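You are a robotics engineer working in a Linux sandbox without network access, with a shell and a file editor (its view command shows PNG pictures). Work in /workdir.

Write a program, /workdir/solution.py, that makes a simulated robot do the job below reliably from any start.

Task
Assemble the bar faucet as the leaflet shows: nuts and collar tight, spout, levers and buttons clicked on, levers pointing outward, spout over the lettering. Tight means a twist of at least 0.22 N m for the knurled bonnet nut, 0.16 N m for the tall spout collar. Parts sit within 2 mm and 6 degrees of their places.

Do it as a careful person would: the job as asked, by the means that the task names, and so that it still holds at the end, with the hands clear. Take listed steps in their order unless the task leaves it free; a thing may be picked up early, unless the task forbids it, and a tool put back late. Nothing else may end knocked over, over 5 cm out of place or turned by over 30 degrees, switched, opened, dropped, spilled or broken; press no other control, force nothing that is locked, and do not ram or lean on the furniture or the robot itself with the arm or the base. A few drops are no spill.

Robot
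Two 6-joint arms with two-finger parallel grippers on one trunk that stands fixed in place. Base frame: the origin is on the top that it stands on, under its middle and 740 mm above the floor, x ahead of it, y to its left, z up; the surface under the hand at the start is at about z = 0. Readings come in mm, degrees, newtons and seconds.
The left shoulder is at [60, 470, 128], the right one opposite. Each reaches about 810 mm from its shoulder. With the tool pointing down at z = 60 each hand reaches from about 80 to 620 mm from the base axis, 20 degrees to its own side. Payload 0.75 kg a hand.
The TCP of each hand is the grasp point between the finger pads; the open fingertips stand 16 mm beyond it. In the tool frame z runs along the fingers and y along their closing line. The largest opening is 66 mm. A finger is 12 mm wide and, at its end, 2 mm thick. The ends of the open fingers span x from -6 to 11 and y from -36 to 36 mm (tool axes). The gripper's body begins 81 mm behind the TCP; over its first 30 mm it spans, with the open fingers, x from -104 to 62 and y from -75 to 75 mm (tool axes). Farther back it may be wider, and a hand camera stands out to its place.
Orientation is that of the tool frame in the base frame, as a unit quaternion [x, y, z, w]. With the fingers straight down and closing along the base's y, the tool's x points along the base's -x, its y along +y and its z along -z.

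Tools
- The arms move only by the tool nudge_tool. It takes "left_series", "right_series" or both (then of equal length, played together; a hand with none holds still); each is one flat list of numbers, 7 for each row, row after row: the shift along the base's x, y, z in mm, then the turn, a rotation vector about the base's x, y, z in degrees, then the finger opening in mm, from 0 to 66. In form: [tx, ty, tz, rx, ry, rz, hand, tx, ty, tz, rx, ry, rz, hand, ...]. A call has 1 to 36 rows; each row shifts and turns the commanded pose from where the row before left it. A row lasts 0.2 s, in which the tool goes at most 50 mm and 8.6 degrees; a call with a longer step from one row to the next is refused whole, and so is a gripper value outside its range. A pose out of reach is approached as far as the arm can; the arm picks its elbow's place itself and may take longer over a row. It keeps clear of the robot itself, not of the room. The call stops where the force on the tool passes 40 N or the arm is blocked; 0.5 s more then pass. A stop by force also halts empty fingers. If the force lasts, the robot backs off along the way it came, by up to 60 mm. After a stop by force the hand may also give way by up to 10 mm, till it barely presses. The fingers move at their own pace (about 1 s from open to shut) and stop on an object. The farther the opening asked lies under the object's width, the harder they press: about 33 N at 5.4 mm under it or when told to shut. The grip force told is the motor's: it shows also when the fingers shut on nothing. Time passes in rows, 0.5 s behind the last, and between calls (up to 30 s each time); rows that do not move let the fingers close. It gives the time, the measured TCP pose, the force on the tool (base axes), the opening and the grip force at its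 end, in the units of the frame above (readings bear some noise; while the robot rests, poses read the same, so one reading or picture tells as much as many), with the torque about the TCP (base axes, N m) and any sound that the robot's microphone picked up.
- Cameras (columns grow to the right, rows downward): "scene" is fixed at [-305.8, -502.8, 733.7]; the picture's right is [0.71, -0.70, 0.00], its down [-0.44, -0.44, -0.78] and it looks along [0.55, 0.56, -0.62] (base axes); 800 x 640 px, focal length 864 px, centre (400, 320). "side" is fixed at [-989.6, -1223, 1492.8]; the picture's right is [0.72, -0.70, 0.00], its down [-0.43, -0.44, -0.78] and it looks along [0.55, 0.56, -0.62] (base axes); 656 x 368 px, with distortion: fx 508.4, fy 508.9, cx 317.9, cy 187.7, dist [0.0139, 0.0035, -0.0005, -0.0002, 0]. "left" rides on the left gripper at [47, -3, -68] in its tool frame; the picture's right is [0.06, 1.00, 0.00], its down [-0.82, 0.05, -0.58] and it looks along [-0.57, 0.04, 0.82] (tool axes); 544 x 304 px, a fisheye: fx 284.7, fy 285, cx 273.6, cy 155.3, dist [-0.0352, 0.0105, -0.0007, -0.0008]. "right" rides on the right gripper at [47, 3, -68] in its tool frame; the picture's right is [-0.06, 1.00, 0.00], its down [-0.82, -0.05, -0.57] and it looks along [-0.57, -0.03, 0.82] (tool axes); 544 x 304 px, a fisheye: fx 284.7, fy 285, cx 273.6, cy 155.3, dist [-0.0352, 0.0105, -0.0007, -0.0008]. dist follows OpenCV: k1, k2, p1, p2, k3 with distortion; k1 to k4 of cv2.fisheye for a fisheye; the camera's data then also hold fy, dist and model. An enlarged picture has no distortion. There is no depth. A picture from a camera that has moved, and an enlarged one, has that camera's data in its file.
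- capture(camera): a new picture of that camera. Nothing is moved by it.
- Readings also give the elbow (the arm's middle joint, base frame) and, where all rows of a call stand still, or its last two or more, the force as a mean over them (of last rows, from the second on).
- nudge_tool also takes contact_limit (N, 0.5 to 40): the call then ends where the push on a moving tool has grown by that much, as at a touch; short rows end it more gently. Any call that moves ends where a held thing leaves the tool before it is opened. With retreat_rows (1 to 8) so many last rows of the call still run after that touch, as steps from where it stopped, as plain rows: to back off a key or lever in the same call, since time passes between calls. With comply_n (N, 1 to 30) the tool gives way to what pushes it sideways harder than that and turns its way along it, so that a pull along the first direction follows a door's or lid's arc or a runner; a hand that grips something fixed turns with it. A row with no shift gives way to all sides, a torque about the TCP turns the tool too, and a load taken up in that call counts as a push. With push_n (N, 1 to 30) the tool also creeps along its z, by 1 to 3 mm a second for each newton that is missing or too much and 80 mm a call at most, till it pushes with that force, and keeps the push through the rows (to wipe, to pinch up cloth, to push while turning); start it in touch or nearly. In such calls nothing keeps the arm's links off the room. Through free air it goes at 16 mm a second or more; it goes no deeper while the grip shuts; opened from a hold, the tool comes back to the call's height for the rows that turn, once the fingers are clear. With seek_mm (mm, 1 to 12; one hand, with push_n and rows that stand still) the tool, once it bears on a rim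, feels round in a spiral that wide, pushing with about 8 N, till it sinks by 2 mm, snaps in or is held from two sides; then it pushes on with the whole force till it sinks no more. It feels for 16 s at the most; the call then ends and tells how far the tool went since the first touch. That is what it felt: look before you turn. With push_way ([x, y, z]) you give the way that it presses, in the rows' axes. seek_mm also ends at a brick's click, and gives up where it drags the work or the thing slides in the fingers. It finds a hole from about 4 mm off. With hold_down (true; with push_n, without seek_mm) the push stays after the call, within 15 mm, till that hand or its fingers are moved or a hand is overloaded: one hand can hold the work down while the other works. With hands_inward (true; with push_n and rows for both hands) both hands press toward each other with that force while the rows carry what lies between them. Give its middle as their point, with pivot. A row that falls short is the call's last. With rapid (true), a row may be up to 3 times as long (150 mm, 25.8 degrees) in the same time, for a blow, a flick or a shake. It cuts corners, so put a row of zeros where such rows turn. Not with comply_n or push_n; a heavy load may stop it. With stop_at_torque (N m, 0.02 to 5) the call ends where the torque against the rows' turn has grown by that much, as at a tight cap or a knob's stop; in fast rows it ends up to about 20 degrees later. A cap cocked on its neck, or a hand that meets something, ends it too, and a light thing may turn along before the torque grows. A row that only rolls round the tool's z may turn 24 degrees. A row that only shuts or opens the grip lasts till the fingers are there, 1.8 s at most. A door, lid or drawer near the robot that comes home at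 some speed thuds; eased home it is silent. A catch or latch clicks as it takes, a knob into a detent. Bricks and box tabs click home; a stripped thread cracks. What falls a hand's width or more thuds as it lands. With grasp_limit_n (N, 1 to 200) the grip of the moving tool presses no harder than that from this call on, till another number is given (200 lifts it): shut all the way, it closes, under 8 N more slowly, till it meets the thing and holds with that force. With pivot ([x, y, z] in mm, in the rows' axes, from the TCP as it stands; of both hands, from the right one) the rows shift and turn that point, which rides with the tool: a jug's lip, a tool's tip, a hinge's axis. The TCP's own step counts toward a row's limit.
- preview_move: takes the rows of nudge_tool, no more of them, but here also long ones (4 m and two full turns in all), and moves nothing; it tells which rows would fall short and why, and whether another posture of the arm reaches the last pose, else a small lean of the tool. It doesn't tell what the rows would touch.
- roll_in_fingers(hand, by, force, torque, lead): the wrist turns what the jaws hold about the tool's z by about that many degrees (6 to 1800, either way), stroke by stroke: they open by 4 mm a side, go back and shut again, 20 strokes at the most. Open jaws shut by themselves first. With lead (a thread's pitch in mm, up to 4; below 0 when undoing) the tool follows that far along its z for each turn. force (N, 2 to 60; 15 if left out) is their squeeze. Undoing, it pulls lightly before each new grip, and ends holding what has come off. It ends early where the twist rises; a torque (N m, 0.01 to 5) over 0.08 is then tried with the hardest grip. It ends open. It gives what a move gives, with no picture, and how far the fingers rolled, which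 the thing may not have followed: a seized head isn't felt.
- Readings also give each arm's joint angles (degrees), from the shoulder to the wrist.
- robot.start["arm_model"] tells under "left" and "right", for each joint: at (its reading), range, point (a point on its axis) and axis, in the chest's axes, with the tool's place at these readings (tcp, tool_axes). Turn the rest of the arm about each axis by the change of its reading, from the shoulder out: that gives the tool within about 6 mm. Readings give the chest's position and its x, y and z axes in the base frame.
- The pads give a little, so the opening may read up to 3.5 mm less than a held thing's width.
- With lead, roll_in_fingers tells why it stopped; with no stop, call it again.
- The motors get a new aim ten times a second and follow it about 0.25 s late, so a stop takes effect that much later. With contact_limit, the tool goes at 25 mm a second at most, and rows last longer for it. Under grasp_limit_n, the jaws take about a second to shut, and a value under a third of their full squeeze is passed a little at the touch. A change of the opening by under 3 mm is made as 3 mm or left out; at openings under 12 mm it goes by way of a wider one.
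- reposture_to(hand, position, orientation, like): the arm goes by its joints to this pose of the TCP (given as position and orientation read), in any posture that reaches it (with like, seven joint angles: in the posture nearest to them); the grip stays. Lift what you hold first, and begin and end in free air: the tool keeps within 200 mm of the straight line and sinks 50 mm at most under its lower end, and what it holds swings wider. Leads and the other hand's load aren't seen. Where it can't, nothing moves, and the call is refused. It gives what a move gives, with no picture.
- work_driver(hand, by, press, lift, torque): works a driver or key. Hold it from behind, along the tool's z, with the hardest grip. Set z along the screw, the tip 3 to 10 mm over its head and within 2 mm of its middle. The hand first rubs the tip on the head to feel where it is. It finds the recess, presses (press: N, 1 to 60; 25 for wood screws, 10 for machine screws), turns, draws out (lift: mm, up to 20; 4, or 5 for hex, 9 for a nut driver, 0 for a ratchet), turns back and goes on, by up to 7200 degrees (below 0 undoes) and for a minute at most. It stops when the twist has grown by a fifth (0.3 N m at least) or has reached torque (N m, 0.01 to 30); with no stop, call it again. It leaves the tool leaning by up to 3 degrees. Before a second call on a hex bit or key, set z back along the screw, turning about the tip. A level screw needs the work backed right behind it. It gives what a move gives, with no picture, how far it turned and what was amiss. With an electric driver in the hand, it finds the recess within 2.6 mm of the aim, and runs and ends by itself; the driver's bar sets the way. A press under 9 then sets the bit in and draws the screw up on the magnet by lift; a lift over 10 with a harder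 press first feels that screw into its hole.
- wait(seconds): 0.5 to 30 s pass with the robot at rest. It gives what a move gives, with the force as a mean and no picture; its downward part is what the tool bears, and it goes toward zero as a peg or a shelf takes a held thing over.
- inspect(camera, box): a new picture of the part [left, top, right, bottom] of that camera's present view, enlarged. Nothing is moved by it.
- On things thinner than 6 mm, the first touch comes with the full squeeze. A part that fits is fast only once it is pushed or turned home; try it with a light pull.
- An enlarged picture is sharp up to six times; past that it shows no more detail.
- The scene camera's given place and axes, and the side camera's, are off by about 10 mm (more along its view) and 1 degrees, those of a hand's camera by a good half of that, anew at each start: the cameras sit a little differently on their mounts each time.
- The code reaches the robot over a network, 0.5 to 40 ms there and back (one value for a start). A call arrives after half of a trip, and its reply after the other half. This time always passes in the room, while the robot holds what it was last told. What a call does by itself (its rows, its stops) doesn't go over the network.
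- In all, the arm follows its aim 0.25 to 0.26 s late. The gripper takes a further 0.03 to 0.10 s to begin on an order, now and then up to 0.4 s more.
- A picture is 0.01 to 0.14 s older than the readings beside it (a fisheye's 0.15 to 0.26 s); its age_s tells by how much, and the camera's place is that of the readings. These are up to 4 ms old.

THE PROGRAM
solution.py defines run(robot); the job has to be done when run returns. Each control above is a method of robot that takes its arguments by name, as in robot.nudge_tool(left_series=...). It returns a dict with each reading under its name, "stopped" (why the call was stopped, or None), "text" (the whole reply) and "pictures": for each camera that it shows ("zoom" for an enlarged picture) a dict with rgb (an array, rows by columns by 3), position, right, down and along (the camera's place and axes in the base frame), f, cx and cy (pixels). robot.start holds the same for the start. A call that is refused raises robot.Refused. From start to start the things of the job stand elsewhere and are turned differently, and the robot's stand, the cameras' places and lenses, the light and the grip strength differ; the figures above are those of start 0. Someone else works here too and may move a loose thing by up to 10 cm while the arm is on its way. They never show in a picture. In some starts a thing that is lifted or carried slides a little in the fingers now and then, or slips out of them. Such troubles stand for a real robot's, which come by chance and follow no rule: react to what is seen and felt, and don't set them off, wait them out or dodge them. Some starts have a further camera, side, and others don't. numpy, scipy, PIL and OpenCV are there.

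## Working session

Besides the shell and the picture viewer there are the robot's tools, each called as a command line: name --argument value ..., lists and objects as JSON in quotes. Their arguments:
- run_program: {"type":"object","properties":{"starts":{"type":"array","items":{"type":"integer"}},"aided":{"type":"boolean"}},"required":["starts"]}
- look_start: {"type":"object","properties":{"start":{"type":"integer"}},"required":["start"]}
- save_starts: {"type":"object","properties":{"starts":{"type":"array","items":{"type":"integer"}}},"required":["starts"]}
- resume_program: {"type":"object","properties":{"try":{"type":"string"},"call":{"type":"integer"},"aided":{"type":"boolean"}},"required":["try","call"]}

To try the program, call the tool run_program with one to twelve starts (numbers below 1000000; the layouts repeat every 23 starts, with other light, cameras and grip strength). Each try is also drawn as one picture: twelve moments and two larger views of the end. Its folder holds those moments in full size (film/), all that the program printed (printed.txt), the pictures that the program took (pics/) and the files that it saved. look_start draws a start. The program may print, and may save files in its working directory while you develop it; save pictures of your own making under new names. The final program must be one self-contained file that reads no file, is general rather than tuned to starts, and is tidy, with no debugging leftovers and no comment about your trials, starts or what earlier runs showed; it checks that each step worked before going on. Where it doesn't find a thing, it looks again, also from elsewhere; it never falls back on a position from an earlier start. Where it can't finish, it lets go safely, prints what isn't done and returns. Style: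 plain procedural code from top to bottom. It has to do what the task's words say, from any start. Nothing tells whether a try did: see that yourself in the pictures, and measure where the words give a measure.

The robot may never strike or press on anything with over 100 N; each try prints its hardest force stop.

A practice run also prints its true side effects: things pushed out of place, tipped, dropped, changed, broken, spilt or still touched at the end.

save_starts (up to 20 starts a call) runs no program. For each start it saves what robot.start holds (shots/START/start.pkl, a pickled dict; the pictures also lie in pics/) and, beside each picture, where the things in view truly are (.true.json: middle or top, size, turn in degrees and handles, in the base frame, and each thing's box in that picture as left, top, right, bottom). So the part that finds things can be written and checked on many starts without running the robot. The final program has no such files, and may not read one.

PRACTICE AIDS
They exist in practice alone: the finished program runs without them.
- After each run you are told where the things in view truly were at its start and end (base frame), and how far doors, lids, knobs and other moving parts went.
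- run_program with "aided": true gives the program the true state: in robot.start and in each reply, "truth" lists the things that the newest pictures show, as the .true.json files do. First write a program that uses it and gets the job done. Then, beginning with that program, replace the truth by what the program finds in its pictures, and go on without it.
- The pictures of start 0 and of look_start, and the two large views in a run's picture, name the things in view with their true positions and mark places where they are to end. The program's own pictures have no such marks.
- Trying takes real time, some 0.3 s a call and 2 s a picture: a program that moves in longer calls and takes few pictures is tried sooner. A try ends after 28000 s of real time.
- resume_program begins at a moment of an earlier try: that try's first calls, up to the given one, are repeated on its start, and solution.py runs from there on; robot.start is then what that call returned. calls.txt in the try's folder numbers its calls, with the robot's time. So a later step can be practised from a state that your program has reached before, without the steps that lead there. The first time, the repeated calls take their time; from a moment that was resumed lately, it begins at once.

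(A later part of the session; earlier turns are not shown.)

```bash
cd /workdir && cat src/80_mount.py
```

```text
# ---------------------------------------------------------------- mounting

THREAD_PITCH = 1.5
THREAD_TURN = 1080
# The twist to be read at the wrist: what the task asks for, the wrist's own friction and a margin.
TIGHT = {"nut": 0.38, "collar": 0.32}
FINGERTIP = np.array([3.5, 0, 15])
NUT_PINCH = np.array([0.5, 0, 12])


def assembly(job, but=None):
    return joined([BARE_BODY] + [placed(MODELS[spot.kind], spot.seat) for spot in job.steps
                                 if spot.on and spot is not but and spot.kind != "seal"])


def fit_body(job, view, guess, doubts=(spread(2, 1, 0.2, 1), spread(8, 1, 0.2, 3))):
    """The pose in which a picture shows the tap body with all that is on it, or None."""
    for doubt in doubts:
        found = fit([view], assembly(job), guess, doubt, 3, 0.45)
        if found and found.score > 0.38 and (found.score - 0.2) * found.count ** 0.5 > 2.4 and abs(found.pose[2, 3] - PORT_TOP) < 3:
            return found.pose
    return None


def mask_held(view, part):
    """Blank out what a held part hides; the cover's holes can be seen through."""
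    frame, blank = view.tool @ part.in_hand, np.zeros_like(view.mask)
    hides = blank.copy()
    for solid in MODELS[part.kind].rods:
        widened = make_model([np.zeros((0, 6))], [rod(solid.start, solid.end, solid.radius + 2)])
        fill_hull(hides, project(view, surface(widened, frame)))
    if part.kind == "cover":
        for port in (-1, 0, 1):
            rims = [apply(frame, ring(13.6, z, port * PORT_SPACING)[:, :3]) for z in (8, -8)]
            top, bottom = (fill_hull(blank.copy(), project(view, rim)) for rim in rims)
            hides &= ~(top & bottom)
    view.mask |= hides


def sight_body(arm):
    job = arm.job
    for _ in range(2):
        view = look(arm, apply(job.body, (0, 0, -10)), 120)
        if arm.held:
            mask_held(view, arm.held)
        body = fit_body(job, view, job.body)
        if body is not None:
            job.body = body
            return
    need(False, "the tap body is not where it was")


def sight_through_cover(arm):
    """Correct the body's pose by the little of it that shows around the held cover and through its holes."""
    view = look(arm, apply(arm.job.body, (0, 0, -10)), 120)
    mask_held(view, arm.held)
    found = fit([view], BARE_BODY, arm.job.body, spread(1.5, 0.5, 0.1, 0.5), 3)
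    if found and found.score > 0.35 and found.count > 40:
        arm.job.body = found.pose


def regain_body(arm):
    """Look for the tap body from above: where it was, or else wherever its light block shows."""
    job, views = arm.job, []
    make_way_for(arm)
    arm.opening = WIDE_OPEN
    for yaw in RANDOM.uniform(-60, 60) + np.array([0, 90, -90, 180]):
        travel(arm, viewpoint(arm, apply(job.body, (0, 0, -20)), 280, yaw))
        views.append(look(arm))
        guess = job.body
        if len(views) > 2:
            free = floor_at(job, np.insert(CELLS, 2, 0, 2).reshape(-1, 3), body=False).reshape(CELLS.shape[:2]) == 0
            lightness = np.clip(mosaic(views, PORT_TOP + BLOCK_TOP)[..., 1], 0, 0.35) * free
            lightness *= np.linalg.norm(CELLS - job.body[:2, 3], axis=2) < 240
            guess = raised(best_rectangle(lightness, BLOCK_HALF, 12, range(-60, 61, 2)), PORT_TOP)
        body = fit_body(job, look(arm, apply(guess, (0, 0, -10)), 140), guess, [spread(7, 1, 0.2, 3)])
        if body is not None:
            job.body = body
            return
    need(False, "the tap body was not found")


def held_at(arm):
    """The held part's pose in the tap body's axes."""
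    return inverse(arm.job.body) @ tool_pose(arm) @ arm.held.in_hand


def goal_at(arm, spot, height):
    """The tool pose that holds the part over its spot at this height."""
    return arm.job.body @ pose((0, spot.y, height), spot.seat[:3, :3]) @ inverse(arm.held.in_hand)


def foot(part):
    return apply(part.in_hand, (0, 0, -KINDS[part.kind].half))


def aim_at(arm, spot):
    """Choose how the held part is to be turned on its spot."""
    cost, yaw = mounting_way(arm, spot, arm.held, arm.held.in_hand)
    need(cost < np.inf, f"there is no room to mount the {spot.kind} as it is held")
    spot.seat = pose((0, spot.y, spot.release if spot.kind in TIGHT else spot.height), about("z", yaw))


def watch_spout(arm):
    """Look from the other hand, from two sides, how the held spout hangs over the tap body; tells whether it was seen."""
    job, viewer, views = arm.job, other_arm(arm), []
    place = apply(job.body, (-15, 0, 75))
    for yaw, lean in sorted(((30, 30), (-120, 20)), key=lambda way: abs(way[0] * viewer.outward - heading(viewer))):
        travel(viewer, vantage(viewer, place, 300, yaw * viewer.outward, lean))
        views.append(look(viewer, place, 150))
        body = fit_body(job, views[-1], job.body)
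        if body is None:
            return False
        views[-1].pose = job.body @ inverse(body) @ views[-1].pose
    found = fit_held(views, arm.held, tool_pose(arm), 1.5)
    if found is not None:
        arm.held.in_hand = inverse(tool_pose(arm)) @ found
    return found is not None


def sight_load(arm):
    need((watch_spout if arm.held.kind == "spout" else sight_held)(arm), f"the {arm.held.kind} is not seen between the fingers")


def bring_over(arm, spot):
    """Carry the held part to just over its spot, looking at both on the way down."""
    make_way_for(arm)
    travel(arm, goal_at(arm, spot, spot.entry + 22))
    if spot.kind != "cover":
        sight_body(arm)
    sight_load(arm)
    lower(arm, goal_at(arm, spot, spot.entry + 9), foot(arm.held), 2.5)
    sight_load(arm)
    if spot.kind == "cover":
        sight_through_cover(arm)
    lower(arm, goal_at(arm, spot, spot.entry + 3), foot(arm.held), 0.8)


def sink(arm, spot, step=7):
    """Go down in short steps till the part is where it is let go or is held up; tells whether it has gone on."""
    tips = apply(inverse(arm.held.in_hand), FINGERTIP + [[-5, 0, 0], [5, 0, 0]])[:, 2].min()
    release, now, stalls = max(spot.release, spot.rim - tips), held_at(arm)[2, 3], 0
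    while now > release + 1 and stalls < 2:
        aim = max(release, now - step)
        inch(arm, goal_at(arm, spot, aim), foot(arm.held))
        before, now = now, held_at(arm)[2, 3]
        stalls = stalls + 1 if before - now < 0.25 * (before - aim) else 0
    centred = np.hypot(*miss(arm, goal_at(arm, spot, now), foot(arm.held))[:2]) < 1
    return now < min(spot.release + 4, spot.entry - 1) or now < release + 1 and centred


def put_on(arm, spot):
    """Lower the held part onto its spot and let go; where it catches, lift it and aim anew."""
    job = arm.job
    job.clicked, spot.turned, spot.presses = False, 0, 0
    aim_at(arm, spot)
    if spot.kind == "cover":
        travel(arm, pose(job.body[:3, 0] * -65) @ goal_at(arm, spot, spot.entry + 45))
        sight_body(arm)
    for _ in range(3):
        bring_over(arm, spot)
        if sink(arm, spot):
            return leave_on(arm, spot)
        rise(arm, spot.entry + 22 - held_at(arm)[2, 3])
        sight_load(arm)
        aim_at(arm, spot)
    need(False, f"the {spot.kind} does not go on")


def leave_on(arm, spot):
    """Let go of a part on its spot; the spout is pushed home first."""
    if spot.kind == "spout":
        press_home(arm)
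    spot.on = True
    let_go(arm)


def take_again(job, spot, seen):
    """Grip a part where it is seen on its spot; gives the arm."""
    part, spot.on = make_part(spot.kind, job.body @ seen, spot.colour), False
    options = [(grip, arm) for arm in job.arms for grip in grips(arm, part, part.pose) if grip.slant <= KINDS[spot.kind].slant]
    spot.on = True
    need(options, f"there is no room to grip the {spot.kind}")
    grip, arm = min(options, key=lambda option: option[0].cost)
    make_way_for(arm)
    take_hold(arm, part, grip)
    part.home = None
    return arm


def put_on_anew(arm, spot):
    spot.on = False
    lift(arm)
    put_on(arm, spot)


def turn_straight(arm, spot):
    """Turn a held lever or spout the right way on its spot."""
    arm.held.fitted = True
    move(arm, goal_at(arm, spot, held_at(arm)[2, 3]), 5)
    inch(arm, goal_at(arm, spot, held_at(arm)[2, 3]), foot(arm.held))
    leave_on(arm, spot)


def stand_over(job, spot, tip, height, opening):
    """Bring a point of the nearer hand, fingers down, to this height on a spot's axis; gives the arm."""
    arm = nearest_arm(job, apply(job.body, (0, spot.y, 0)))
    make_way_for(arm)
    tree, hand = obstacles(job, port=spot.y), hand_balls(opening)

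    def goal(yaw, over):
        return pose(apply(job.body, (0, spot.y, height + over)), about("z", yaw) @ DOWN) @ pose(-tip)

    yaw = min(range(-180, 180, 15), key=lambda yaw: ease(arm, tree, goal(yaw, 0), hand, UP * 45) + 0.02 * abs(yaw - heading(arm)))
    arm.opening = opening
    travel(arm, goal(yaw, 45))
    sight_body(arm)
    lower(arm, goal(yaw, 0), tip, 1.5)
    return arm


def wound(arm):
    """How far the wrist has rolled clockwise, in degrees."""
    return arm.joints[5] / DEGREE * np.sign(arm.axes[5] @ arm.home[:3, 2])


def wrist_torque(arm):
    """The torque with which the wrist turns its load clockwise."""
    return -arm.torques[5] * np.sign(arm.axes[5] @ arm.home[:3, 2])


def regrip(arm, spot):
    """Wind the wrist back with the fingers open and take hold of the nut or the collar."""
    spec = KINDS[spot.kind]
    roll(arm, -160 - wound(arm), 22)
    sight_body(arm)
    for _ in range(4):
        goal = pose(apply(arm.job.body @ spot.seat, (0, 0, spec.hold)), about("z", heading(arm)) @ DOWN) @ pose(-NUT_PINCH)
        error = miss(arm, goal, NUT_PINCH)
        if np.hypot(*error[:2]) < 1 and abs(error[2]) < 3 and angle_between(tool_pose(arm)[:3, 2], -UP) < 1.2:
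            break
        inch(arm, goal, NUT_PINCH)
    set_fingers(arm, 0, grasp_limit_n=200)
    need(abs(arm.width - spec.width + 1) < 3, f"the fingers missed the {spot.kind}")


def stroke(arm, spot):
    """Turn the nut or the collar as far as the wrist goes, slowly near its seat; tells whether it came tight."""
    start, stopped, target, tight = wound(arm), False, TIGHT[spot.kind], False
    if spot.turned < THREAD_TURN - 70:
        stopped = roll(arm, min(165 - start, THREAD_TURN - 60 - spot.turned), 12, stop_at_torque=0.2)["stopped"]
    if not stopped and wound(arm) < 130:
        stopped = roll(arm, 135 - wound(arm), 3, stop_at_torque=0.1)["stopped"]
    if stopped:
        bear_down(arm, 10)
        count = 0
        while count < 2 and wound(arm) < 166 and wrist_torque(arm) < target + 0.2:
            roll(arm, 1.2, 8)
            count = count + 1 if wrist_torque(arm) > target else 0
        tight = wrist_torque(arm) > target
        roll(arm, -1, 8)
    spot.turned += wound(arm) - start
    spot.seat[2, 3] = spot.height + THREAD_PITCH * max(THREAD_TURN - spot.turned, 0) / 360
    return tight


def screw_down(job, spot):
    """Turn a nut or the collar down its thread, stroke by stroke, and then tight; the hand leans on it to keep the body still."""
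    spec = KINDS[spot.kind]
    arm = stand_over(job, spot, NUT_PINCH, spot.seat[2, 3] + spec.hold, spec.width + 13)
    for _ in range(7):
        regrip(arm, spot)
        bear_down(arm, 10)
        tight = stroke(arm, spot)
        bear_down(arm, 0)
        set_fingers(arm, spec.width + 13)
        if tight:
            break
    rise(arm, 60)
    need(tight, f"the {spot.kind} does not come tight")
    spot.tight, spot.seat[2, 3] = True, spot.height
    return arm


def press_home(arm):
    """Push down ever harder till the part is heard to snap in."""
    for force in (10, 15, 20, 24, 27, 27):
        if not arm.job.clicked:
            bear_down(arm, force)
    bear_down(arm, 0)


def click_on(job, spot):
    """Press a lever or a button home with the shut fingertips; on a lever they bear in its hollow."""
    need(spot.presses < 3, f"the {spot.kind} does not click")
    arm = stand_over(job, spot, FINGERTIP, spot.height + (10 if spot.kind == "lever" else 7), 0)
    press_home(arm)
    spot.presses += 1
    rise(arm, 60)
    set_fingers(arm, WIDE_OPEN)
    return arm


def check_seal(arm, spot):
    """A seal shows black in its bore, and the rim of its hole tells how deep it lies."""
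    job = arm.job
    view = look(arm, apply(job.body, (0, spot.y, -8)), 25)
    eye = apply(inverse(job.body), view.pose[:3, 3]) - [0, spot.y, 0]
    away = np.degrees(np.arctan2(-eye[1], -eye[0]))
    top = ring(5.5, spot.height + 5.3, spot.y, arc=(away - 90, away + 90))
    if tint_shares(view, apply(job.body, top[:, :3]))["black"] < 0.5:
        return None
    hole = make_model([ring(3, 5.3, count=20)])
    guesses = [job.body @ pose((0, spot.y, height)) for height in np.arange(spot.height, 7, 3)]
    fits = [refine([view], hole, guess, guess, spread(0.4, 1.5, 0.5, 0.1)) for guess in guesses]
    merits = [found.merit if found else 0 for found in fits]
    if max(merits[2:]) > max(*merits[:2], 35):
        rise(stand_over(job, spot, FINGERTIP, -4, 0), 60)
        need(False, "the seal had to be pushed down")
    return spot.seat


def check_part(arm, spot):
    """The pose, in the body's axes, in which a part shows on its spot or askew over it; or None."""
    job, spec = arm.job, KINDS[spot.kind]
    seat = job.body @ spot.seat
    others = placed(assembly(job, but=spot), inverse(spot.seat)).rods
    model = make_model([MODELS[spot.kind].edges], MODELS[spot.kind].rods + [rod(r.start, r.end, r.radius, False) for r in others])
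    view = look(arm, apply(seat, spec.middle), spec.reach + 25)
    found = fit([view], model, seat, spread(0.7, 2, 1, 4), 4, 0.5)
    if spot.kind == "button" and not (found and found.score > 0.38):
        found = fit([view], model, raised(seat, 2), spread(1, 1.5, 14, 4), 8, 0.55)
    if not (found and found.score > 0.38):
        found = fit([view], model, raised(seat, (spot.entry - spot.height) / 2), spread(4, 12, 8, 15), 16, 0.55)
        if not found or evidence(view, model, found.pose) < 1.7:
            return None
    seen = inverse(job.body) @ found.pose
    return seen if seen[2, 3] > spot.height - 2.8 else None


def seated(spot, seen):
    """Whether a part is seen to sit on its spot. A button may be cocked in its hollow, as pressing will right it."""
    if seen is None:
        return False
    shift, tilt = seen[:3, 3] - spot.seat[:3, 3], 45 if spot.kind == "button" and spot.presses < 2 else 5
    return np.hypot(*shift[:2]) < 2.5 and abs(shift[2]) < 4 and angle_between(seen[:3, 2], UP) < tilt


def check(job, spot, arm):
    """Look at the part on a spot from where the given hand is, and from new sides unless it looks right; gives its pose or None."""
    place, yaw = apply(job.body @ spot.seat, KINDS[spot.kind].middle), RANDOM.uniform(-30, 30)
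    for side in (None, -50, 50)[arm is None or spot.kind in ("cover", "spout"):]:
        if side is not None:
            arm = arm or nearest_arm(job, place)
            make_way_for(arm)
            arm.opening = WIDE_OPEN
            travel(arm, viewpoint(arm, place, 140 + KINDS[spot.kind].reach, yaw + side))
        sight_body(arm)
        seen = check_seal(arm, spot) if spot.kind == "seal" else check_part(arm, spot)
        if seated(spot, seen):
            break
    return seen
```

```bash
cd /workdir && cat src/90_run.py src/45_parts.py
```

```text
# ---------------------------------------------------------------- the job

ATTEMPTS = 12


def set_up(job):
    """Calibrate both arms on the tap body, and survey the table."""
    seen = []
    for arm in job.arms:
        make_way_for(arm)
        seen.append(calibrate(arm))
    agreed = np.mean(seen, 0)
    job.body = body_at(*agreed)
    for arm, body in zip(job.arms, seen):
        rebase(arm, body, agreed)
    survey(job)


def carry_out(job, spot):
    """Put a part on its spot, set it straight and make it fast, looking at it after each of these."""
    arm = next((arm for arm in job.arms if arm.held), None)
    if not spot.on:
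        arm = arm or fetch(job, spot)
        put_on(arm, spot)
    for _ in range(6):
        seen = check(job, spot, arm)
        askew = seated(spot, seen) and spot.kind in ("lever", "spout") and angle_between(seen[:3, 0], spot.seat[:3, 0]) > 3.5
        fast = spot.tight if spot.kind in TIGHT else job.clicked
        if fast and not askew or seated(spot, seen) and spot.kind in ("cover", "seal", "cartridge"):
            return
        if seen is None:
            spot.on, job.lost_at = False, apply(job.body, spot.seat[:3, 3])
            need(False, f"the {spot.kind} is not on its spot")
        if not seated(spot, seen):
            arm = take_again(job, spot, seen)
            put_on_anew(arm, spot)
        elif askew or spot.kind == "spout":
            arm = take_again(job, spot, seen)
            turn_straight(arm, spot)
        else:
            arm = screw_down(job, spot) if spot.kind in TIGHT else click_on(job, spot)
    need(False, f"the {spot.kind} does not come home")


def free_hand(arm):
    """Take a hand up and out of the work; only a loose part comes along."""
    if arm.held and arm.held.fitted:
        arm.held = None
    if tool_pose(arm)[2, 3] > 200:
        return
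    if arm.held:
        rise(arm, 60)
    else:
        if arm.opening < arm.width - 3:
            set_fingers(arm, arm.width + 13)
        draw_back(arm, 55)


def put_away(arm):
    """Set down what a hand holds: where it was picked up, or else on the bare table."""
    part, place = arm.held, arm.held.home
    make_way_for(arm)
    sight_held(arm)
    cost = np.inf if place is None else ways_down(arm, obstacles(arm.job), place, [0], part, part.in_hand, 30)[0][0]
    if place is None or part.kind != "spout" and cost == np.inf:
        place = free_place(arm, part, part.in_hand, arm)
    need(place is not None or part.home is not None, f"there is no room to set down the {part.kind}")
    set_down(arm, part.home if place is None else place)


def recover(job, spot):
    """After a mishap: free the hands, find the tap body again and set down what is held, but for the spout."""
    if job.dropped_at is not None and spot.seat is not None:
        spot.on |= np.hypot(*(job.dropped_at - apply(job.body, spot.seat[:3, 3]))[:2]) < 20
    job.dropped_at = None
    for arm in job.arms:
        free_hand(arm)
    regain_body(min(job.arms, key=lambda arm: (arm.held is not None, np.linalg.norm(tool_pose(arm)[:3, 3] - job.body[:3, 3]))))
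    for arm in job.arms:
        if arm.held and arm.held.kind != "spout":
            put_away(arm)


def finish(job):
    """Leave both hands empty, open and clear of the work."""
    for arm in job.arms:
        free_hand(arm)
        if arm.held:
            put_away(arm)
        park(arm)
        set_fingers(arm, WIDE_OPEN)


def succeeds(tries, action, *arguments):
    """Try an action up to so many times; tells whether it went through."""
    for _ in range(tries):
        try:
            action(*arguments)
            return True
        except Exception as trouble:
            print(f"Trouble: {trouble}")
    return False


def assemble(job):
    """Take the leaflet's steps in their order, as far as they succeed."""
    for spot in job.steps:
        for _ in range(ATTEMPTS):
            spot.done = succeeds(1, carry_out, job, spot)
            if spot.done:
                break
            succeeds(3, recover, job, spot)
        if not spot.done:
            return


def run(robot):
    job = Record(robot=robot, steps=leaflet_steps(), body=body_at(290, 0, 0), wall=NEAREST_WALL, loose=[], slabs=[], fixtures=[],
                 tried_grips=[], lost_at=None, dropped_at=None, clicked=False, surveys=0)
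    job.arms = [make_arm(job, side) for side in ("left", "right")]
    if succeeds(2, set_up, job):
        assemble(job)
    succeeds(3, finish, job)
    undone = [spot.name for spot in job.steps if not spot.done]
    print("Not done: " + ", ".join(undone) + "." if undone else "The faucet is assembled.")

def turned_model(rings, posts, rods=()):
    """A round part about z, from its rings (radius, z) and its solid lengths (radius, low, high)."""
    return make_model([ring(radius, z, count=int(12 + 1.3 * radius)) for radius, z in rings],
                      [post(*length) for length in posts] + list(rods))


def cover_model():
    edges = [ring(14.1, 8, y * PORT_SPACING) for y in (-1, 0, 1)]
    for radius, z in ((25, 8), (25, -8)):
        edges += [ring(radius, z, 55 * side, 20, arc=(0, 180 * side)) for side in (-1, 1)]
        edges += [line((radius * side, -55, z), (radius * side, 55, z), 24) for side in (-1, 1)]
    return make_model(edges, [post(24.5, -8, 7.9, y, False) for y in np.linspace(-55, 55, 12)])


def spout_model():
    """Origin on the stem's axis under the flange; the outlet lies toward -x."""
    arch = [(42.5 * (np.cos(angle) - 1), 0, 87.5 + 42.5 * np.sin(angle)) for angle in np.linspace(0, np.pi, 11)]
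    tube = [(0, 0, 5), *arch, (-85, 0, 80)]
    return make_model([ring(10.8, 0), ring(10.8, 2.1), ring(7.5, 4.8), ring(8.7, 80.7, x=-85), ring(8.7, 66.7, x=-85)],
                      [rod(start, end, 6.8) for start, end in zip(tube, tube[1:])]
                      + [rod((-85, 0, 66.7), (-85, 0, 80.7), 8.7), post(10.8, 0, 2.1), post(7.5, -44, 0)])


MODELS = {
    "cover": cover_model(),
    "seal": turned_model([(2.9, 5.3), (8.05, 5.3), (9, 4.2), (9, -4.5)], [(9, -4.5, 4.2), (8, 4, 5.3, 0, False)]),
    "cartridge": turned_model([(2.8, 23), (4, 21.8), (4, 6.7), (6.2, 6), (6.2, -6), (12.5, -6), (12.5, -8.3), (9.1, -22.1), (8, -23)],
                              [(4, 6.7, 21.8), (6.2, -6, 6), (12.5, -8.3, -6), (9.1, -22.1, -8.3)]),
    "nut": turned_model([(6.9, 16), (16.8, 16), (17.6, 3.5), (17.5, -15.8)], [(17.5, -15.8, 3.5), (16.9, 3.5, 16, 0, False)]),
    "collar": turned_model([(9, 22), (14.7, 22), (17.4, 19.1), (17.4, -1), (17.4, -4.2), (17.2, -22), (15.1, -22)],
                           [(17.4, -22, 19.1), (14.7, 19, 22, 0, False)]),
    "lever": turned_model([(8.1, 12.8), (9.1, 14), (13.6, 14), (14, 9.4), (14, 2.7), (14, -13.8)], [(14, -13.8, 13.3)],
                          [rod((13, 0, -4), (29, 0, -1), 4.6), rod((29, 0, -1), (61.5, 0, 7), 4.3)]),
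    "button": turned_model([(8, 4.7), (8, -4.7)], [(8, -4.7, 4.7)]),
    "spout": spout_model(),
}

SKINS = {name: surface(model, pose()) for name, model in MODELS.items()}
ANY_WAY = range(0, 360, 15)


def kind(half, width, hold, reach, slant, **particulars):
    """How a part is found and handled.

    half: half its height; width and hold: its width and the height where it is pinched; reach: how far it reaches out from
    its middle; slant: the most that the fingers may slant against its axis while it is mounted. yaws, pitches and shifts
    span its grips. rests, leans and droop are the angles at which it may lie, fineness the step in which its yaw is
    searched, anchors its striking spots, and paint the points of which the share painted shows one of its tints.
    """
    usual = dict(squeeze=200, yaws=ANY_WAY, pitches=(0, 15, -15, 30, -30, 45, -45), shifts=(0,), pinch=np.array([3.3, 0, 12]),
                 middle=(0, 0, 0), rests=(0, 90, 180), leans=(12, 25), droop=0, fineness=15, anchors=[(0, 0, 0)],
                 tints=(), paint=ring(5, 0)[:, :3], painted=0.4)
    return Record(half=half, width=width, hold=hold, reach=reach, slant=slant, **{**usual, **particulars})


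KINDS = {
    "cover": kind(8, 50, -1, 80, 30, yaws=(90, 270), pitches=(0, 15, -15, 25, -25, 40, -40), shifts=(0, 25, -25, 48, -48),
                  rests=(0,), leans=(), anchors=[(0, 0, 8), (0, 28, 8), (0, 56, 8)]),
    "seal": kind(5.25, 18, 3.3, 10, 15, squeeze=12, rests=(0, 90), leans=(20, 38, 55), tints=("black",)),
    "cartridge": kind(23, 12, 2.5, 24, 30, rests=(0, 76, 90, 107), tints=("brass",), paint=line((0, 0, 0), (0, 0, 20), 20)[:, :3]),
    "nut": kind(16, 35, 2, 22, 30, paint=ring(5, 16)[:, :3]),
    "collar": kind(22, 35, 10, 26, 45, pitches=(0, 35, -35, 45, -45, 55, -55), rests=(90, 0, 180)),
    "lever": kind(14, 28, 0, 42, 15, yaws=(-40, -20, 0, 20, 40, 140, 160, 180, 200, 220), middle=(22, 0, 0), rests=(0, 90, 180, 270),
                  leans=(20,), droop=9, tints=("red", "blue"), paint=np.vstack([ring(4, 9), ring(14, 6)])[:, :3], painted=0.1),
    "button": kind(5.5, 16, 3.5, 10, 15, squeeze=20, rests=(0, 90), leans=(20, 38, 55), tints=("red", "blue")),
    "spout": kind(44, 14, 18, 80, 60, yaws=(*range(30, 106, 15), *range(255, 331, 15)), pitches=(48, 54), middle=(-42, 0, 65),
                  rests=(90, 270), leans=(), fineness=6, anchors=[(0, 0, 0), (0, 0, -40), (-85, 0, 73)]),
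}


def make_part(kind_name, frame, colour=None, merit=4.0):
    """A part with its pose, how surely it was seen, where it was picked up and how it lies in the hand."""
    return Record(kind=kind_name, colour=colour, pose=frame, merit=merit, home=frame, in_hand=None, fitted=False)


def middle_of(part):
    return apply(part.pose, KINDS[part.kind].middle)


def make_spot(kind_name, port, entry, release, height, colour=None, yaws=ANY_WAY, rim=-np.inf):
    """A place on the tap body, with the part's height over the ports where it starts to go on, is let go, and ends,
    and the height of a rim that stops the fingertips."""
    return Record(kind=kind_name, y=port * PORT_SPACING, entry=entry, release=release, height=height, colour=colour, yaws=yaws,
                  rim=rim, name=f"the {colour + ' ' if colour else ''}{kind_name} at the {('middle', 'hot', 'cold')[port]} port",
                  seat=None, on=False, turned=0, presses=0, tight=False, done=False)


def leaflet_steps():
    sides = ((1, "red"), (-1, "blue"))
    return ([make_spot("cover", 0, 8, -28, -28, yaws=(0, 180))]
            + [make_spot("seal", port, 5.25, 1.5, -21, rim=0) for port in (1, 0, -1)]
            + [make_spot("cartridge", port, 23, 8, 8) for port, _ in sides]
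            + [make_spot("nut", port, 47, 2.5, -2) for port, _ in sides]
            + [make_spot("collar", 0, 22, 8.9, 4.4)]
            + [make_spot("lever", port, 45, 30.5, 29, colour, (90 * port,)) for port, colour in sides]
            + [make_spot("button", port, 48.5, 45.5, 44, colour, rim=43) for port, colour in sides]
            + [make_spot("spout", 0, 70.4, 28, 27.4, yaws=(0,))])
```

```bash
cd /workdir && cat src/70_handle.py
```

```text
# ---------------------------------------------------------------- picking up and setting down

STEEPEST = 58


def in_axes(rotation, covariance):
    both = np.kron(np.eye(2), rotation)
    return both @ covariance @ both.T


def sight_part(arm, part, covariance, earlier=()):
    """Look at a loose part and correct its pose; gives the picture."""
    view = look(arm, middle_of(part), KINDS[part.kind].reach + 22)
    found = fit([view], MODELS[part.kind], part.pose, covariance, 5, 0.45)
    if found is None or found.score < 0.3:
        lose(arm.job, part, f"the {part.kind} is no longer there")
    part.pose = refine([*earlier, view], MODELS[part.kind], found.pose, part.pose, covariance).pose
    return view


def examine(arm, part):
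    """Look at a loose part from close by, from two sides where it may be leaning, and at what lies around it."""
    job, reach = arm.job, KINDS[part.kind].reach
    make_way_for(arm)
    arm.opening = WIDE_OPEN
    travel(arm, viewpoint(arm, middle_of(part), 145 + reach))
    if part.kind == "spout":
        view = sight_part(arm, part, spread(5, 2, 3, 5))
    else:
        view = look(arm, middle_of(part), reach + 32)
        found = identify(job, view, part.pose[:3, 3], part)
        forget(job, part)
        if found:
            note(job, found)
        if not found or (found.kind, found.colour) != (part.kind, part.colour):
            lose(job, part, f"the {part.kind} is no longer there")
        part = found
    scan(arm)
    weed(job)
    if not on_level_ground(job, part):
        travel(arm, viewpoint(arm, middle_of(part), 145 + reach, heading(arm) + 120))
        sight, doubt = unit(part.pose[:3, 3] - view.pose[:3, 3]), spread(0.7, 0.7, 6, 5)
        doubt[:3, :3] += 7 ** 2 * np.outer(sight, sight)
        sight_part(arm, part, doubt, [view])
    return part


def fit_held(views, part, tool, slack):
    """Find a held part in pictures: nearly as it lay in the fingers, or else slid and swung between them. Gives its pose."""
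    guess, best, clearest = tool @ part.in_hand, None, 0
    for slide, swing, tries in ((2.5, 6, 6), (6, 20, 16)):
        doubt = in_axes(tool[:3, :3], np.diag(np.r_[slide, slack, slide, np.radians([1, swing, 2])] ** 2))
        doubt[3:, 3:] += np.outer(guess[:3, 2], guess[:3, 2]) * (swing * DEGREE) ** 2 * (part.kind == "spout")
        found = fit(views, MODELS[part.kind], guess, doubt, tries)
        if found and (found.score - 0.25) * found.count ** 0.5 > clearest:
            best, clearest = found.pose, (found.score - 0.19) * found.count ** 0.5
            if found.score > 0.45:
                break
    return best


def sight_held(arm):
    """Look how a part lies between the fingers; tells whether it was seen. The spout is too near the lens for that."""
    part = arm.held
    if part.kind == "spout":
        return False
    view = look(arm, apply(tool_pose(arm), part.in_hand[:3, 3]), KINDS[part.kind].reach + 22)
    found = fit_held([view], part, view.tool, 0.5)
    if found is not None:
        part.in_hand = inverse(view.tool) @ found
    return found is not None


def ease(arm, tree, goal, hand, offset):
    """The cost of going to a tool pose from some way off; infinite where there is no room."""
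    room, height = room_at(arm, tree, goal, hand)
    if room > 2 and height > 1.5:
        room = min(room, room_at(arm, tree, pose(offset) @ goal, hand)[0], 22)
        if room > 2:
            joints = joints_for(arm, pose(offset) @ goal) / DEGREE
            stretch = np.interp(joints[ELBOW], (26, 38, 50), (120, 3, 0)) + np.interp(joints[WRIST], (12, 25, 35), (25, 3, 0))
            return 150 / room + 0.04 * abs(joints[5]) + 0.05 * abs(joints[3]) + stretch
    return np.inf


def way_in(part, goal):
    """From where the hand comes to grip a part: from above, but to the spout from under its arch."""
    return -60 * goal[:3, 2] if part.kind == "spout" else 38 * UP


def grip_ways(kind_name, up):
    """The yaws of the grips on a part that has this side up, and their pitches, each with the height at which it is pinched."""
    spec, level = KINDS[kind_name], np.degrees(np.arctan2(up[1], up[0])) + np.array([0, 180])
    yaws, pitches, hold = spec.yaws, spec.pitches, spec.hold
    if kind_name == "spout":
        return yaws, [(pitch, hold) for pitch in pitches + (72, 90, 110) * bool(up[2] < 0.7)]
    if spec.yaws is ANY_WAY and up[2] < np.cos(10 * DEGREE):
        yaws, pitches = level, sorted({*pitches, *range(-180, 180, 15)})
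    elif kind_name == "lever" and up[2] < -0.7:
        yaws, pitches, hold = (-40, 40, 140, 220), (135, -135), 9
    elif kind_name == "lever" and up[2] < 0.7:
        yaws, pitches, hold = level, (40, -40, 50, -50), 9
    if kind_name == "cartridge":
        # Slanted fingers have to pass its flange.
        return yaws, [(pitch, np.interp(abs(pitch), (0, 30, 65, 90), (hold, 3.3, 3.8, 5.5))) for pitch in pitches if abs(pitch) <= 90]
    return yaws, [(pitch, hold * np.clip(2 * np.cos(pitch * DEGREE), -1, 1)) for pitch in pitches]


def times_tried(job, goal):
    """How often a grip at about this tool pose has been tried."""
    return sum(abs(twist_between(tried, goal) * np.repeat([1, 40], 3)).max() < 15 for tried in job.tried_grips)


def grips(arm, part, frame, spare=20):
    """The grips that the arm has room for on a part that lies so, best first: tool poses in the part's axes.
    The fingers open by so much more than the part's width, and by less where it is tight."""
    spec, up = KINDS[part.kind], frame[2, :3]
    opening = min(spec.width + spare, WIDE_OPEN)
    tree, hand = obstacles(arm.job, but=part), hand_balls(opening)
    choices, own = [], cKDTree(SKINS[part.kind])
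    for yaw, (pitch, hold), shift in product(*grip_ways(part.kind, up), spec.shifts):
        grip = pose((0, shift, hold), about("z", yaw) @ about("y", pitch) @ DOWN) @ pose(-spec.pinch)
        tips = apply(frame @ grip, hand[hand[:, 2] > 0, :3])
        grip = pose(up * np.clip(2.5 - (tips[:, 2] - floor_at(arm.job, tips)).min(), 0, 2.5)) @ grip
        steepness = angle_between(-grip[:3, 2], up)
        if steepness < STEEPEST and (own.query(apply(grip, HAND_BALLS[:, :3]))[0] > HAND_BALLS[:, 3] + 8).all():
            cost = ease(arm, tree, frame @ grip, hand, way_in(part, frame @ grip)) + 0.5 * abs(pitch) + 0.2 * steepness
            cost += 0.015 * shift ** 2 + 40 * (abs(pitch) > STEEPEST) + (20 - spare)
            # A collar that the camera sees end-on does not show how it hangs in the fingers.
            cost += 15 * (part.kind == "collar" and angle_between(apply(grip, arm.mount[:3, 3]), UP) < 22)
            cost += 30 * times_tried(arm.job, frame @ grip)
            choices.append(Record(cost=cost, pose=grip, slant=abs(pitch), opening=opening))
    choices = sorted((choice for choice in choices if choice.cost < np.inf), key=lambda choice: choice.cost)
    return choices if choices or spare < 20 else grips(arm, part, frame, 9)


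def ways_down(arm, tree, frame, yaws, part, in_hand, over):
    """The costs and yaws at which a part, held so, can be brought down to the frame, best first."""
    hand = hand_balls(KINDS[part.kind].width + 12)
    goals = {yaw: pose(frame[:3, 3], about("z", yaw) @ frame[:3, :3]) @ inverse(in_hand) for yaw in yaws}
    return sorted((ease(arm, tree, goal, hand, UP * over), yaw) for yaw, goal in goals.items())


def take_hold(arm, part, grip):
    """Come at a part, correcting its pose twice on the way, and shut the fingers on it."""
    spec, offset = KINDS[part.kind], way_in(part, part.pose @ grip.pose)
    arm.opening = grip.opening
    arm.job.tried_grips.append(part.pose @ grip.pose)
    travel(arm, pose(offset) @ part.pose @ grip.pose)
    first = sight_part(arm, part, spread(3, 1.5, 1.5, 3))
    lower(arm, pose(unit(offset) * (min(spec.half - spec.hold, 8) + 8)) @ part.pose @ grip.pose, spec.pinch, 2.5, unit(offset))
    sight_part(arm, part, spread(1.5, 1.2, 1.5, 2), [first])
    lower(arm, part.pose @ grip.pose, spec.pinch, 1.3, unit(offset))
    need(np.linalg.norm(miss(arm, part.pose @ grip.pose, spec.pinch)) < 5, f"the fingers cannot get at the {part.kind}")
    set_fingers(arm, 0, grasp_limit_n=spec.squeeze)
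    part.home, part.in_hand = part.pose, inverse(tool_pose(arm)) @ part.pose
    part.in_hand[1, 3] -= apply(part.in_hand, apply(grip.pose, spec.pinch))[1]
    if abs(arm.width - spec.width + 1) > 4:
        lose(arm.job, part, f"the fingers missed the {part.kind}")
    forget(arm.job, part)
    arm.held = part


def lift(arm):
    """Lift a part that was just gripped; a standing spout is drawn out along its stem."""
    if arm.held.kind == "spout" and arm.held.pose[2, 2] > 0.9:
        move(arm, pose(arm.held.pose[:3, 2] * 60) @ tool_pose(arm), 8)
    else:
        rise(arm, 35)
    sight_held(arm)


def draw_back(arm, distance):
    """Draw the empty hand back along its fingers."""
    goal = tool_pose(arm) @ pose((0, 0, -distance))
    if joints_for(arm, goal) is None:
        rise(arm, distance)
    else:
        move(arm, goal, 15)


def let_go(arm):
    """Open the fingers and leave; they are centred on the spout's tube first, so as not to drag it up."""
    part, arm.held, here = arm.held, None, tool_pose(arm)
    set_fingers(arm, arm.width + 13)
    if part.kind == "spout":
        lower(arm, here, np.zeros(3), 2.5, -here[:3, 2])
        draw_back(arm, 60)
    else:
        rise(arm, 60)


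def way_to_rest(part, in_hand):
    """The rotation in which a part held so can be set down: upright, or else lying."""
    if part.kind == "spout":
        return about("x", np.copysign(90, -in_hand[2, 1]))
    if angle_between(in_hand[:3, 2], -UP) < STEEPEST:
        return np.eye(3)
    rest = DOWN @ in_hand[:3, :3]
    lean = np.degrees(np.arctan2(rest[0, 2], rest[2, 2]))
    return about("y", np.copysign(90, lean) - lean) @ rest


def free_place(arm, part, in_hand, taker):
    """A pose on the bare table where a part held so can be stood upright, or else be laid ready for a better grip,
    within the reach of the arm that is to take it next; or None."""
    job, spec, rest = arm.job, KINDS[part.kind], way_to_rest(part, in_hand)
    tree, height = obstacles(job, but=part), -(SKINS[part.kind] @ rest[2]).min()
    if height > spec.reach:
        return None
    places = np.array([(x, y, height) for x in range(110, 460, 15) for y in range(-300, 301, 15)], float)
    room = tree.query(places)[0] - spec.reach
    for step in ring(spec.reach + 15, 0, count=8)[:, :3]:
        room -= 100 * (floor_at(job, places + step) > 0)
    span = np.max([np.hypot(*(places - other.pivots[0])[:, :2].T) for other in (arm, taker)], 0)
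    merit = np.minimum(room, 55) - 0.5 * np.maximum(span - 500, 0) - 0.03 * np.linalg.norm(places - job.body[:3, 3], axis=1)
    for middle in places[np.argsort(-merit)[:60:4]]:
        for cost, yaw in ways_down(arm, tree, pose(middle, rest), ANY_WAY[::2], part, in_hand @ pose(spec.middle), 30)[:8]:
            place = pose(middle, about("z", yaw) @ rest) @ inverse(pose(spec.middle))
            skin = apply(place, SKINS[part.kind])
            if cost < 30 and tree.query(skin)[0].min() > 15 and not floor_at(job, skin).any() and (rest[2, 2] == 1 or any(
                    then.slant < STEEPEST and then.cost < 55 for then in grips(taker, part, place))):
                return place
    return None


def set_down(arm, place):
    part, over = arm.held, 65 if arm.held.kind == "spout" else 28
    travel(arm, raised(place @ inverse(part.in_hand), over))
    sight_held(arm)
    lower(arm, raised(place @ inverse(part.in_hand), over - 18), part.in_hand[:3, 3], 1.5)
    lower(arm, raised(place @ inverse(part.in_hand), -0.5), part.in_hand[:3, 3], 4)
    part.pose = pose((*apply(tool_pose(arm), part.in_hand[:3, 3])[:2], place[2, 3]), place[:3, :3])
    let_go(arm)
    arm.job.loose.append(part)


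def mounting_way(arm, spot, part, in_hand):
    """The cost and the yaw of mounting a part that is held so."""
    tree, frame = obstacles(arm.job, but=part, port=spot.y), arm.job.body @ pose((0, spot.y, spot.release))
    return ways_down(arm, tree, frame, spot.yaws, part, in_hand, spot.entry - spot.release + 22)[0]


def handover_place(arm, part, in_hand, spot):
    """Where to set a part down so that the arm that is to mount it can grip it anew; or None.
    That is the arm nearest to its spot, or for a lying spout the arm of the side that it turns up."""
    side = np.copysign(200, -in_hand[2, 1]) if part.kind == "spout" else spot.y
    return free_place(arm, part, in_hand, nearest_arm(arm.job, apply(arm.job.body, (0, side, 0))))


def plan_for(part, spot, arms):
    """An arm and a grip with which the part can be mounted, or else also a place to stand it for a better grip; or None."""
    options = sorted(((grip, arm) for arm in arms for grip in grips(arm, part, part.pose)), key=lambda option: option[0].cost)
    direct = [Record(cost=grip.cost + mounting_way(arm, spot, part, inverse(grip.pose))[0], arm=arm, grip=grip, place=None)
              for grip, arm in [option for option in options if option[0].slant <= KINDS[part.kind].slant][:14]]
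    direct = min((plan for plan in direct if plan.cost < np.inf), key=lambda plan: plan.cost, default=None)
    if direct and (direct.cost < 90 or part.kind == "spout"):
        return direct
    for grip, arm in options[:6]:
        place = handover_place(arm, part, inverse(grip.pose), spot)
        if place is not None:
            return Record(arm=arm, grip=grip, place=place)
    return direct


def fetch(job, spot):
    """Get the part for a spot into a hand that can mount it."""
    for _ in range(5):
        parts = find(job, spot)
        for part in parts:
            plan = plan_for(part, spot, job.arms)
            if plan:
                break
        arm = plan.arm if plan else nearest_arm(job, middle_of(part))
        part = examine(arm, part)
        plan = plan_for(part, spot, [arm]) or plan_for(part, spot, job.arms)
        if not plan:
            lose(job, part, f"there is no room to grip the {part.kind}")
        if plan.arm is not arm:
            continue
        take_hold(arm, part, plan.grip)
        lift(arm)
        if plan.place is None and part.kind != "spout" and mounting_way(arm, spot, part, part.in_hand)[0] > 110:
            plan.place = handover_place(arm, part, part.in_hand, spot)
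        if plan.place is None:
            return arm
        set_down(arm, plan.place)
    need(False, f"the {spot.kind} could not be brought into reach")
```

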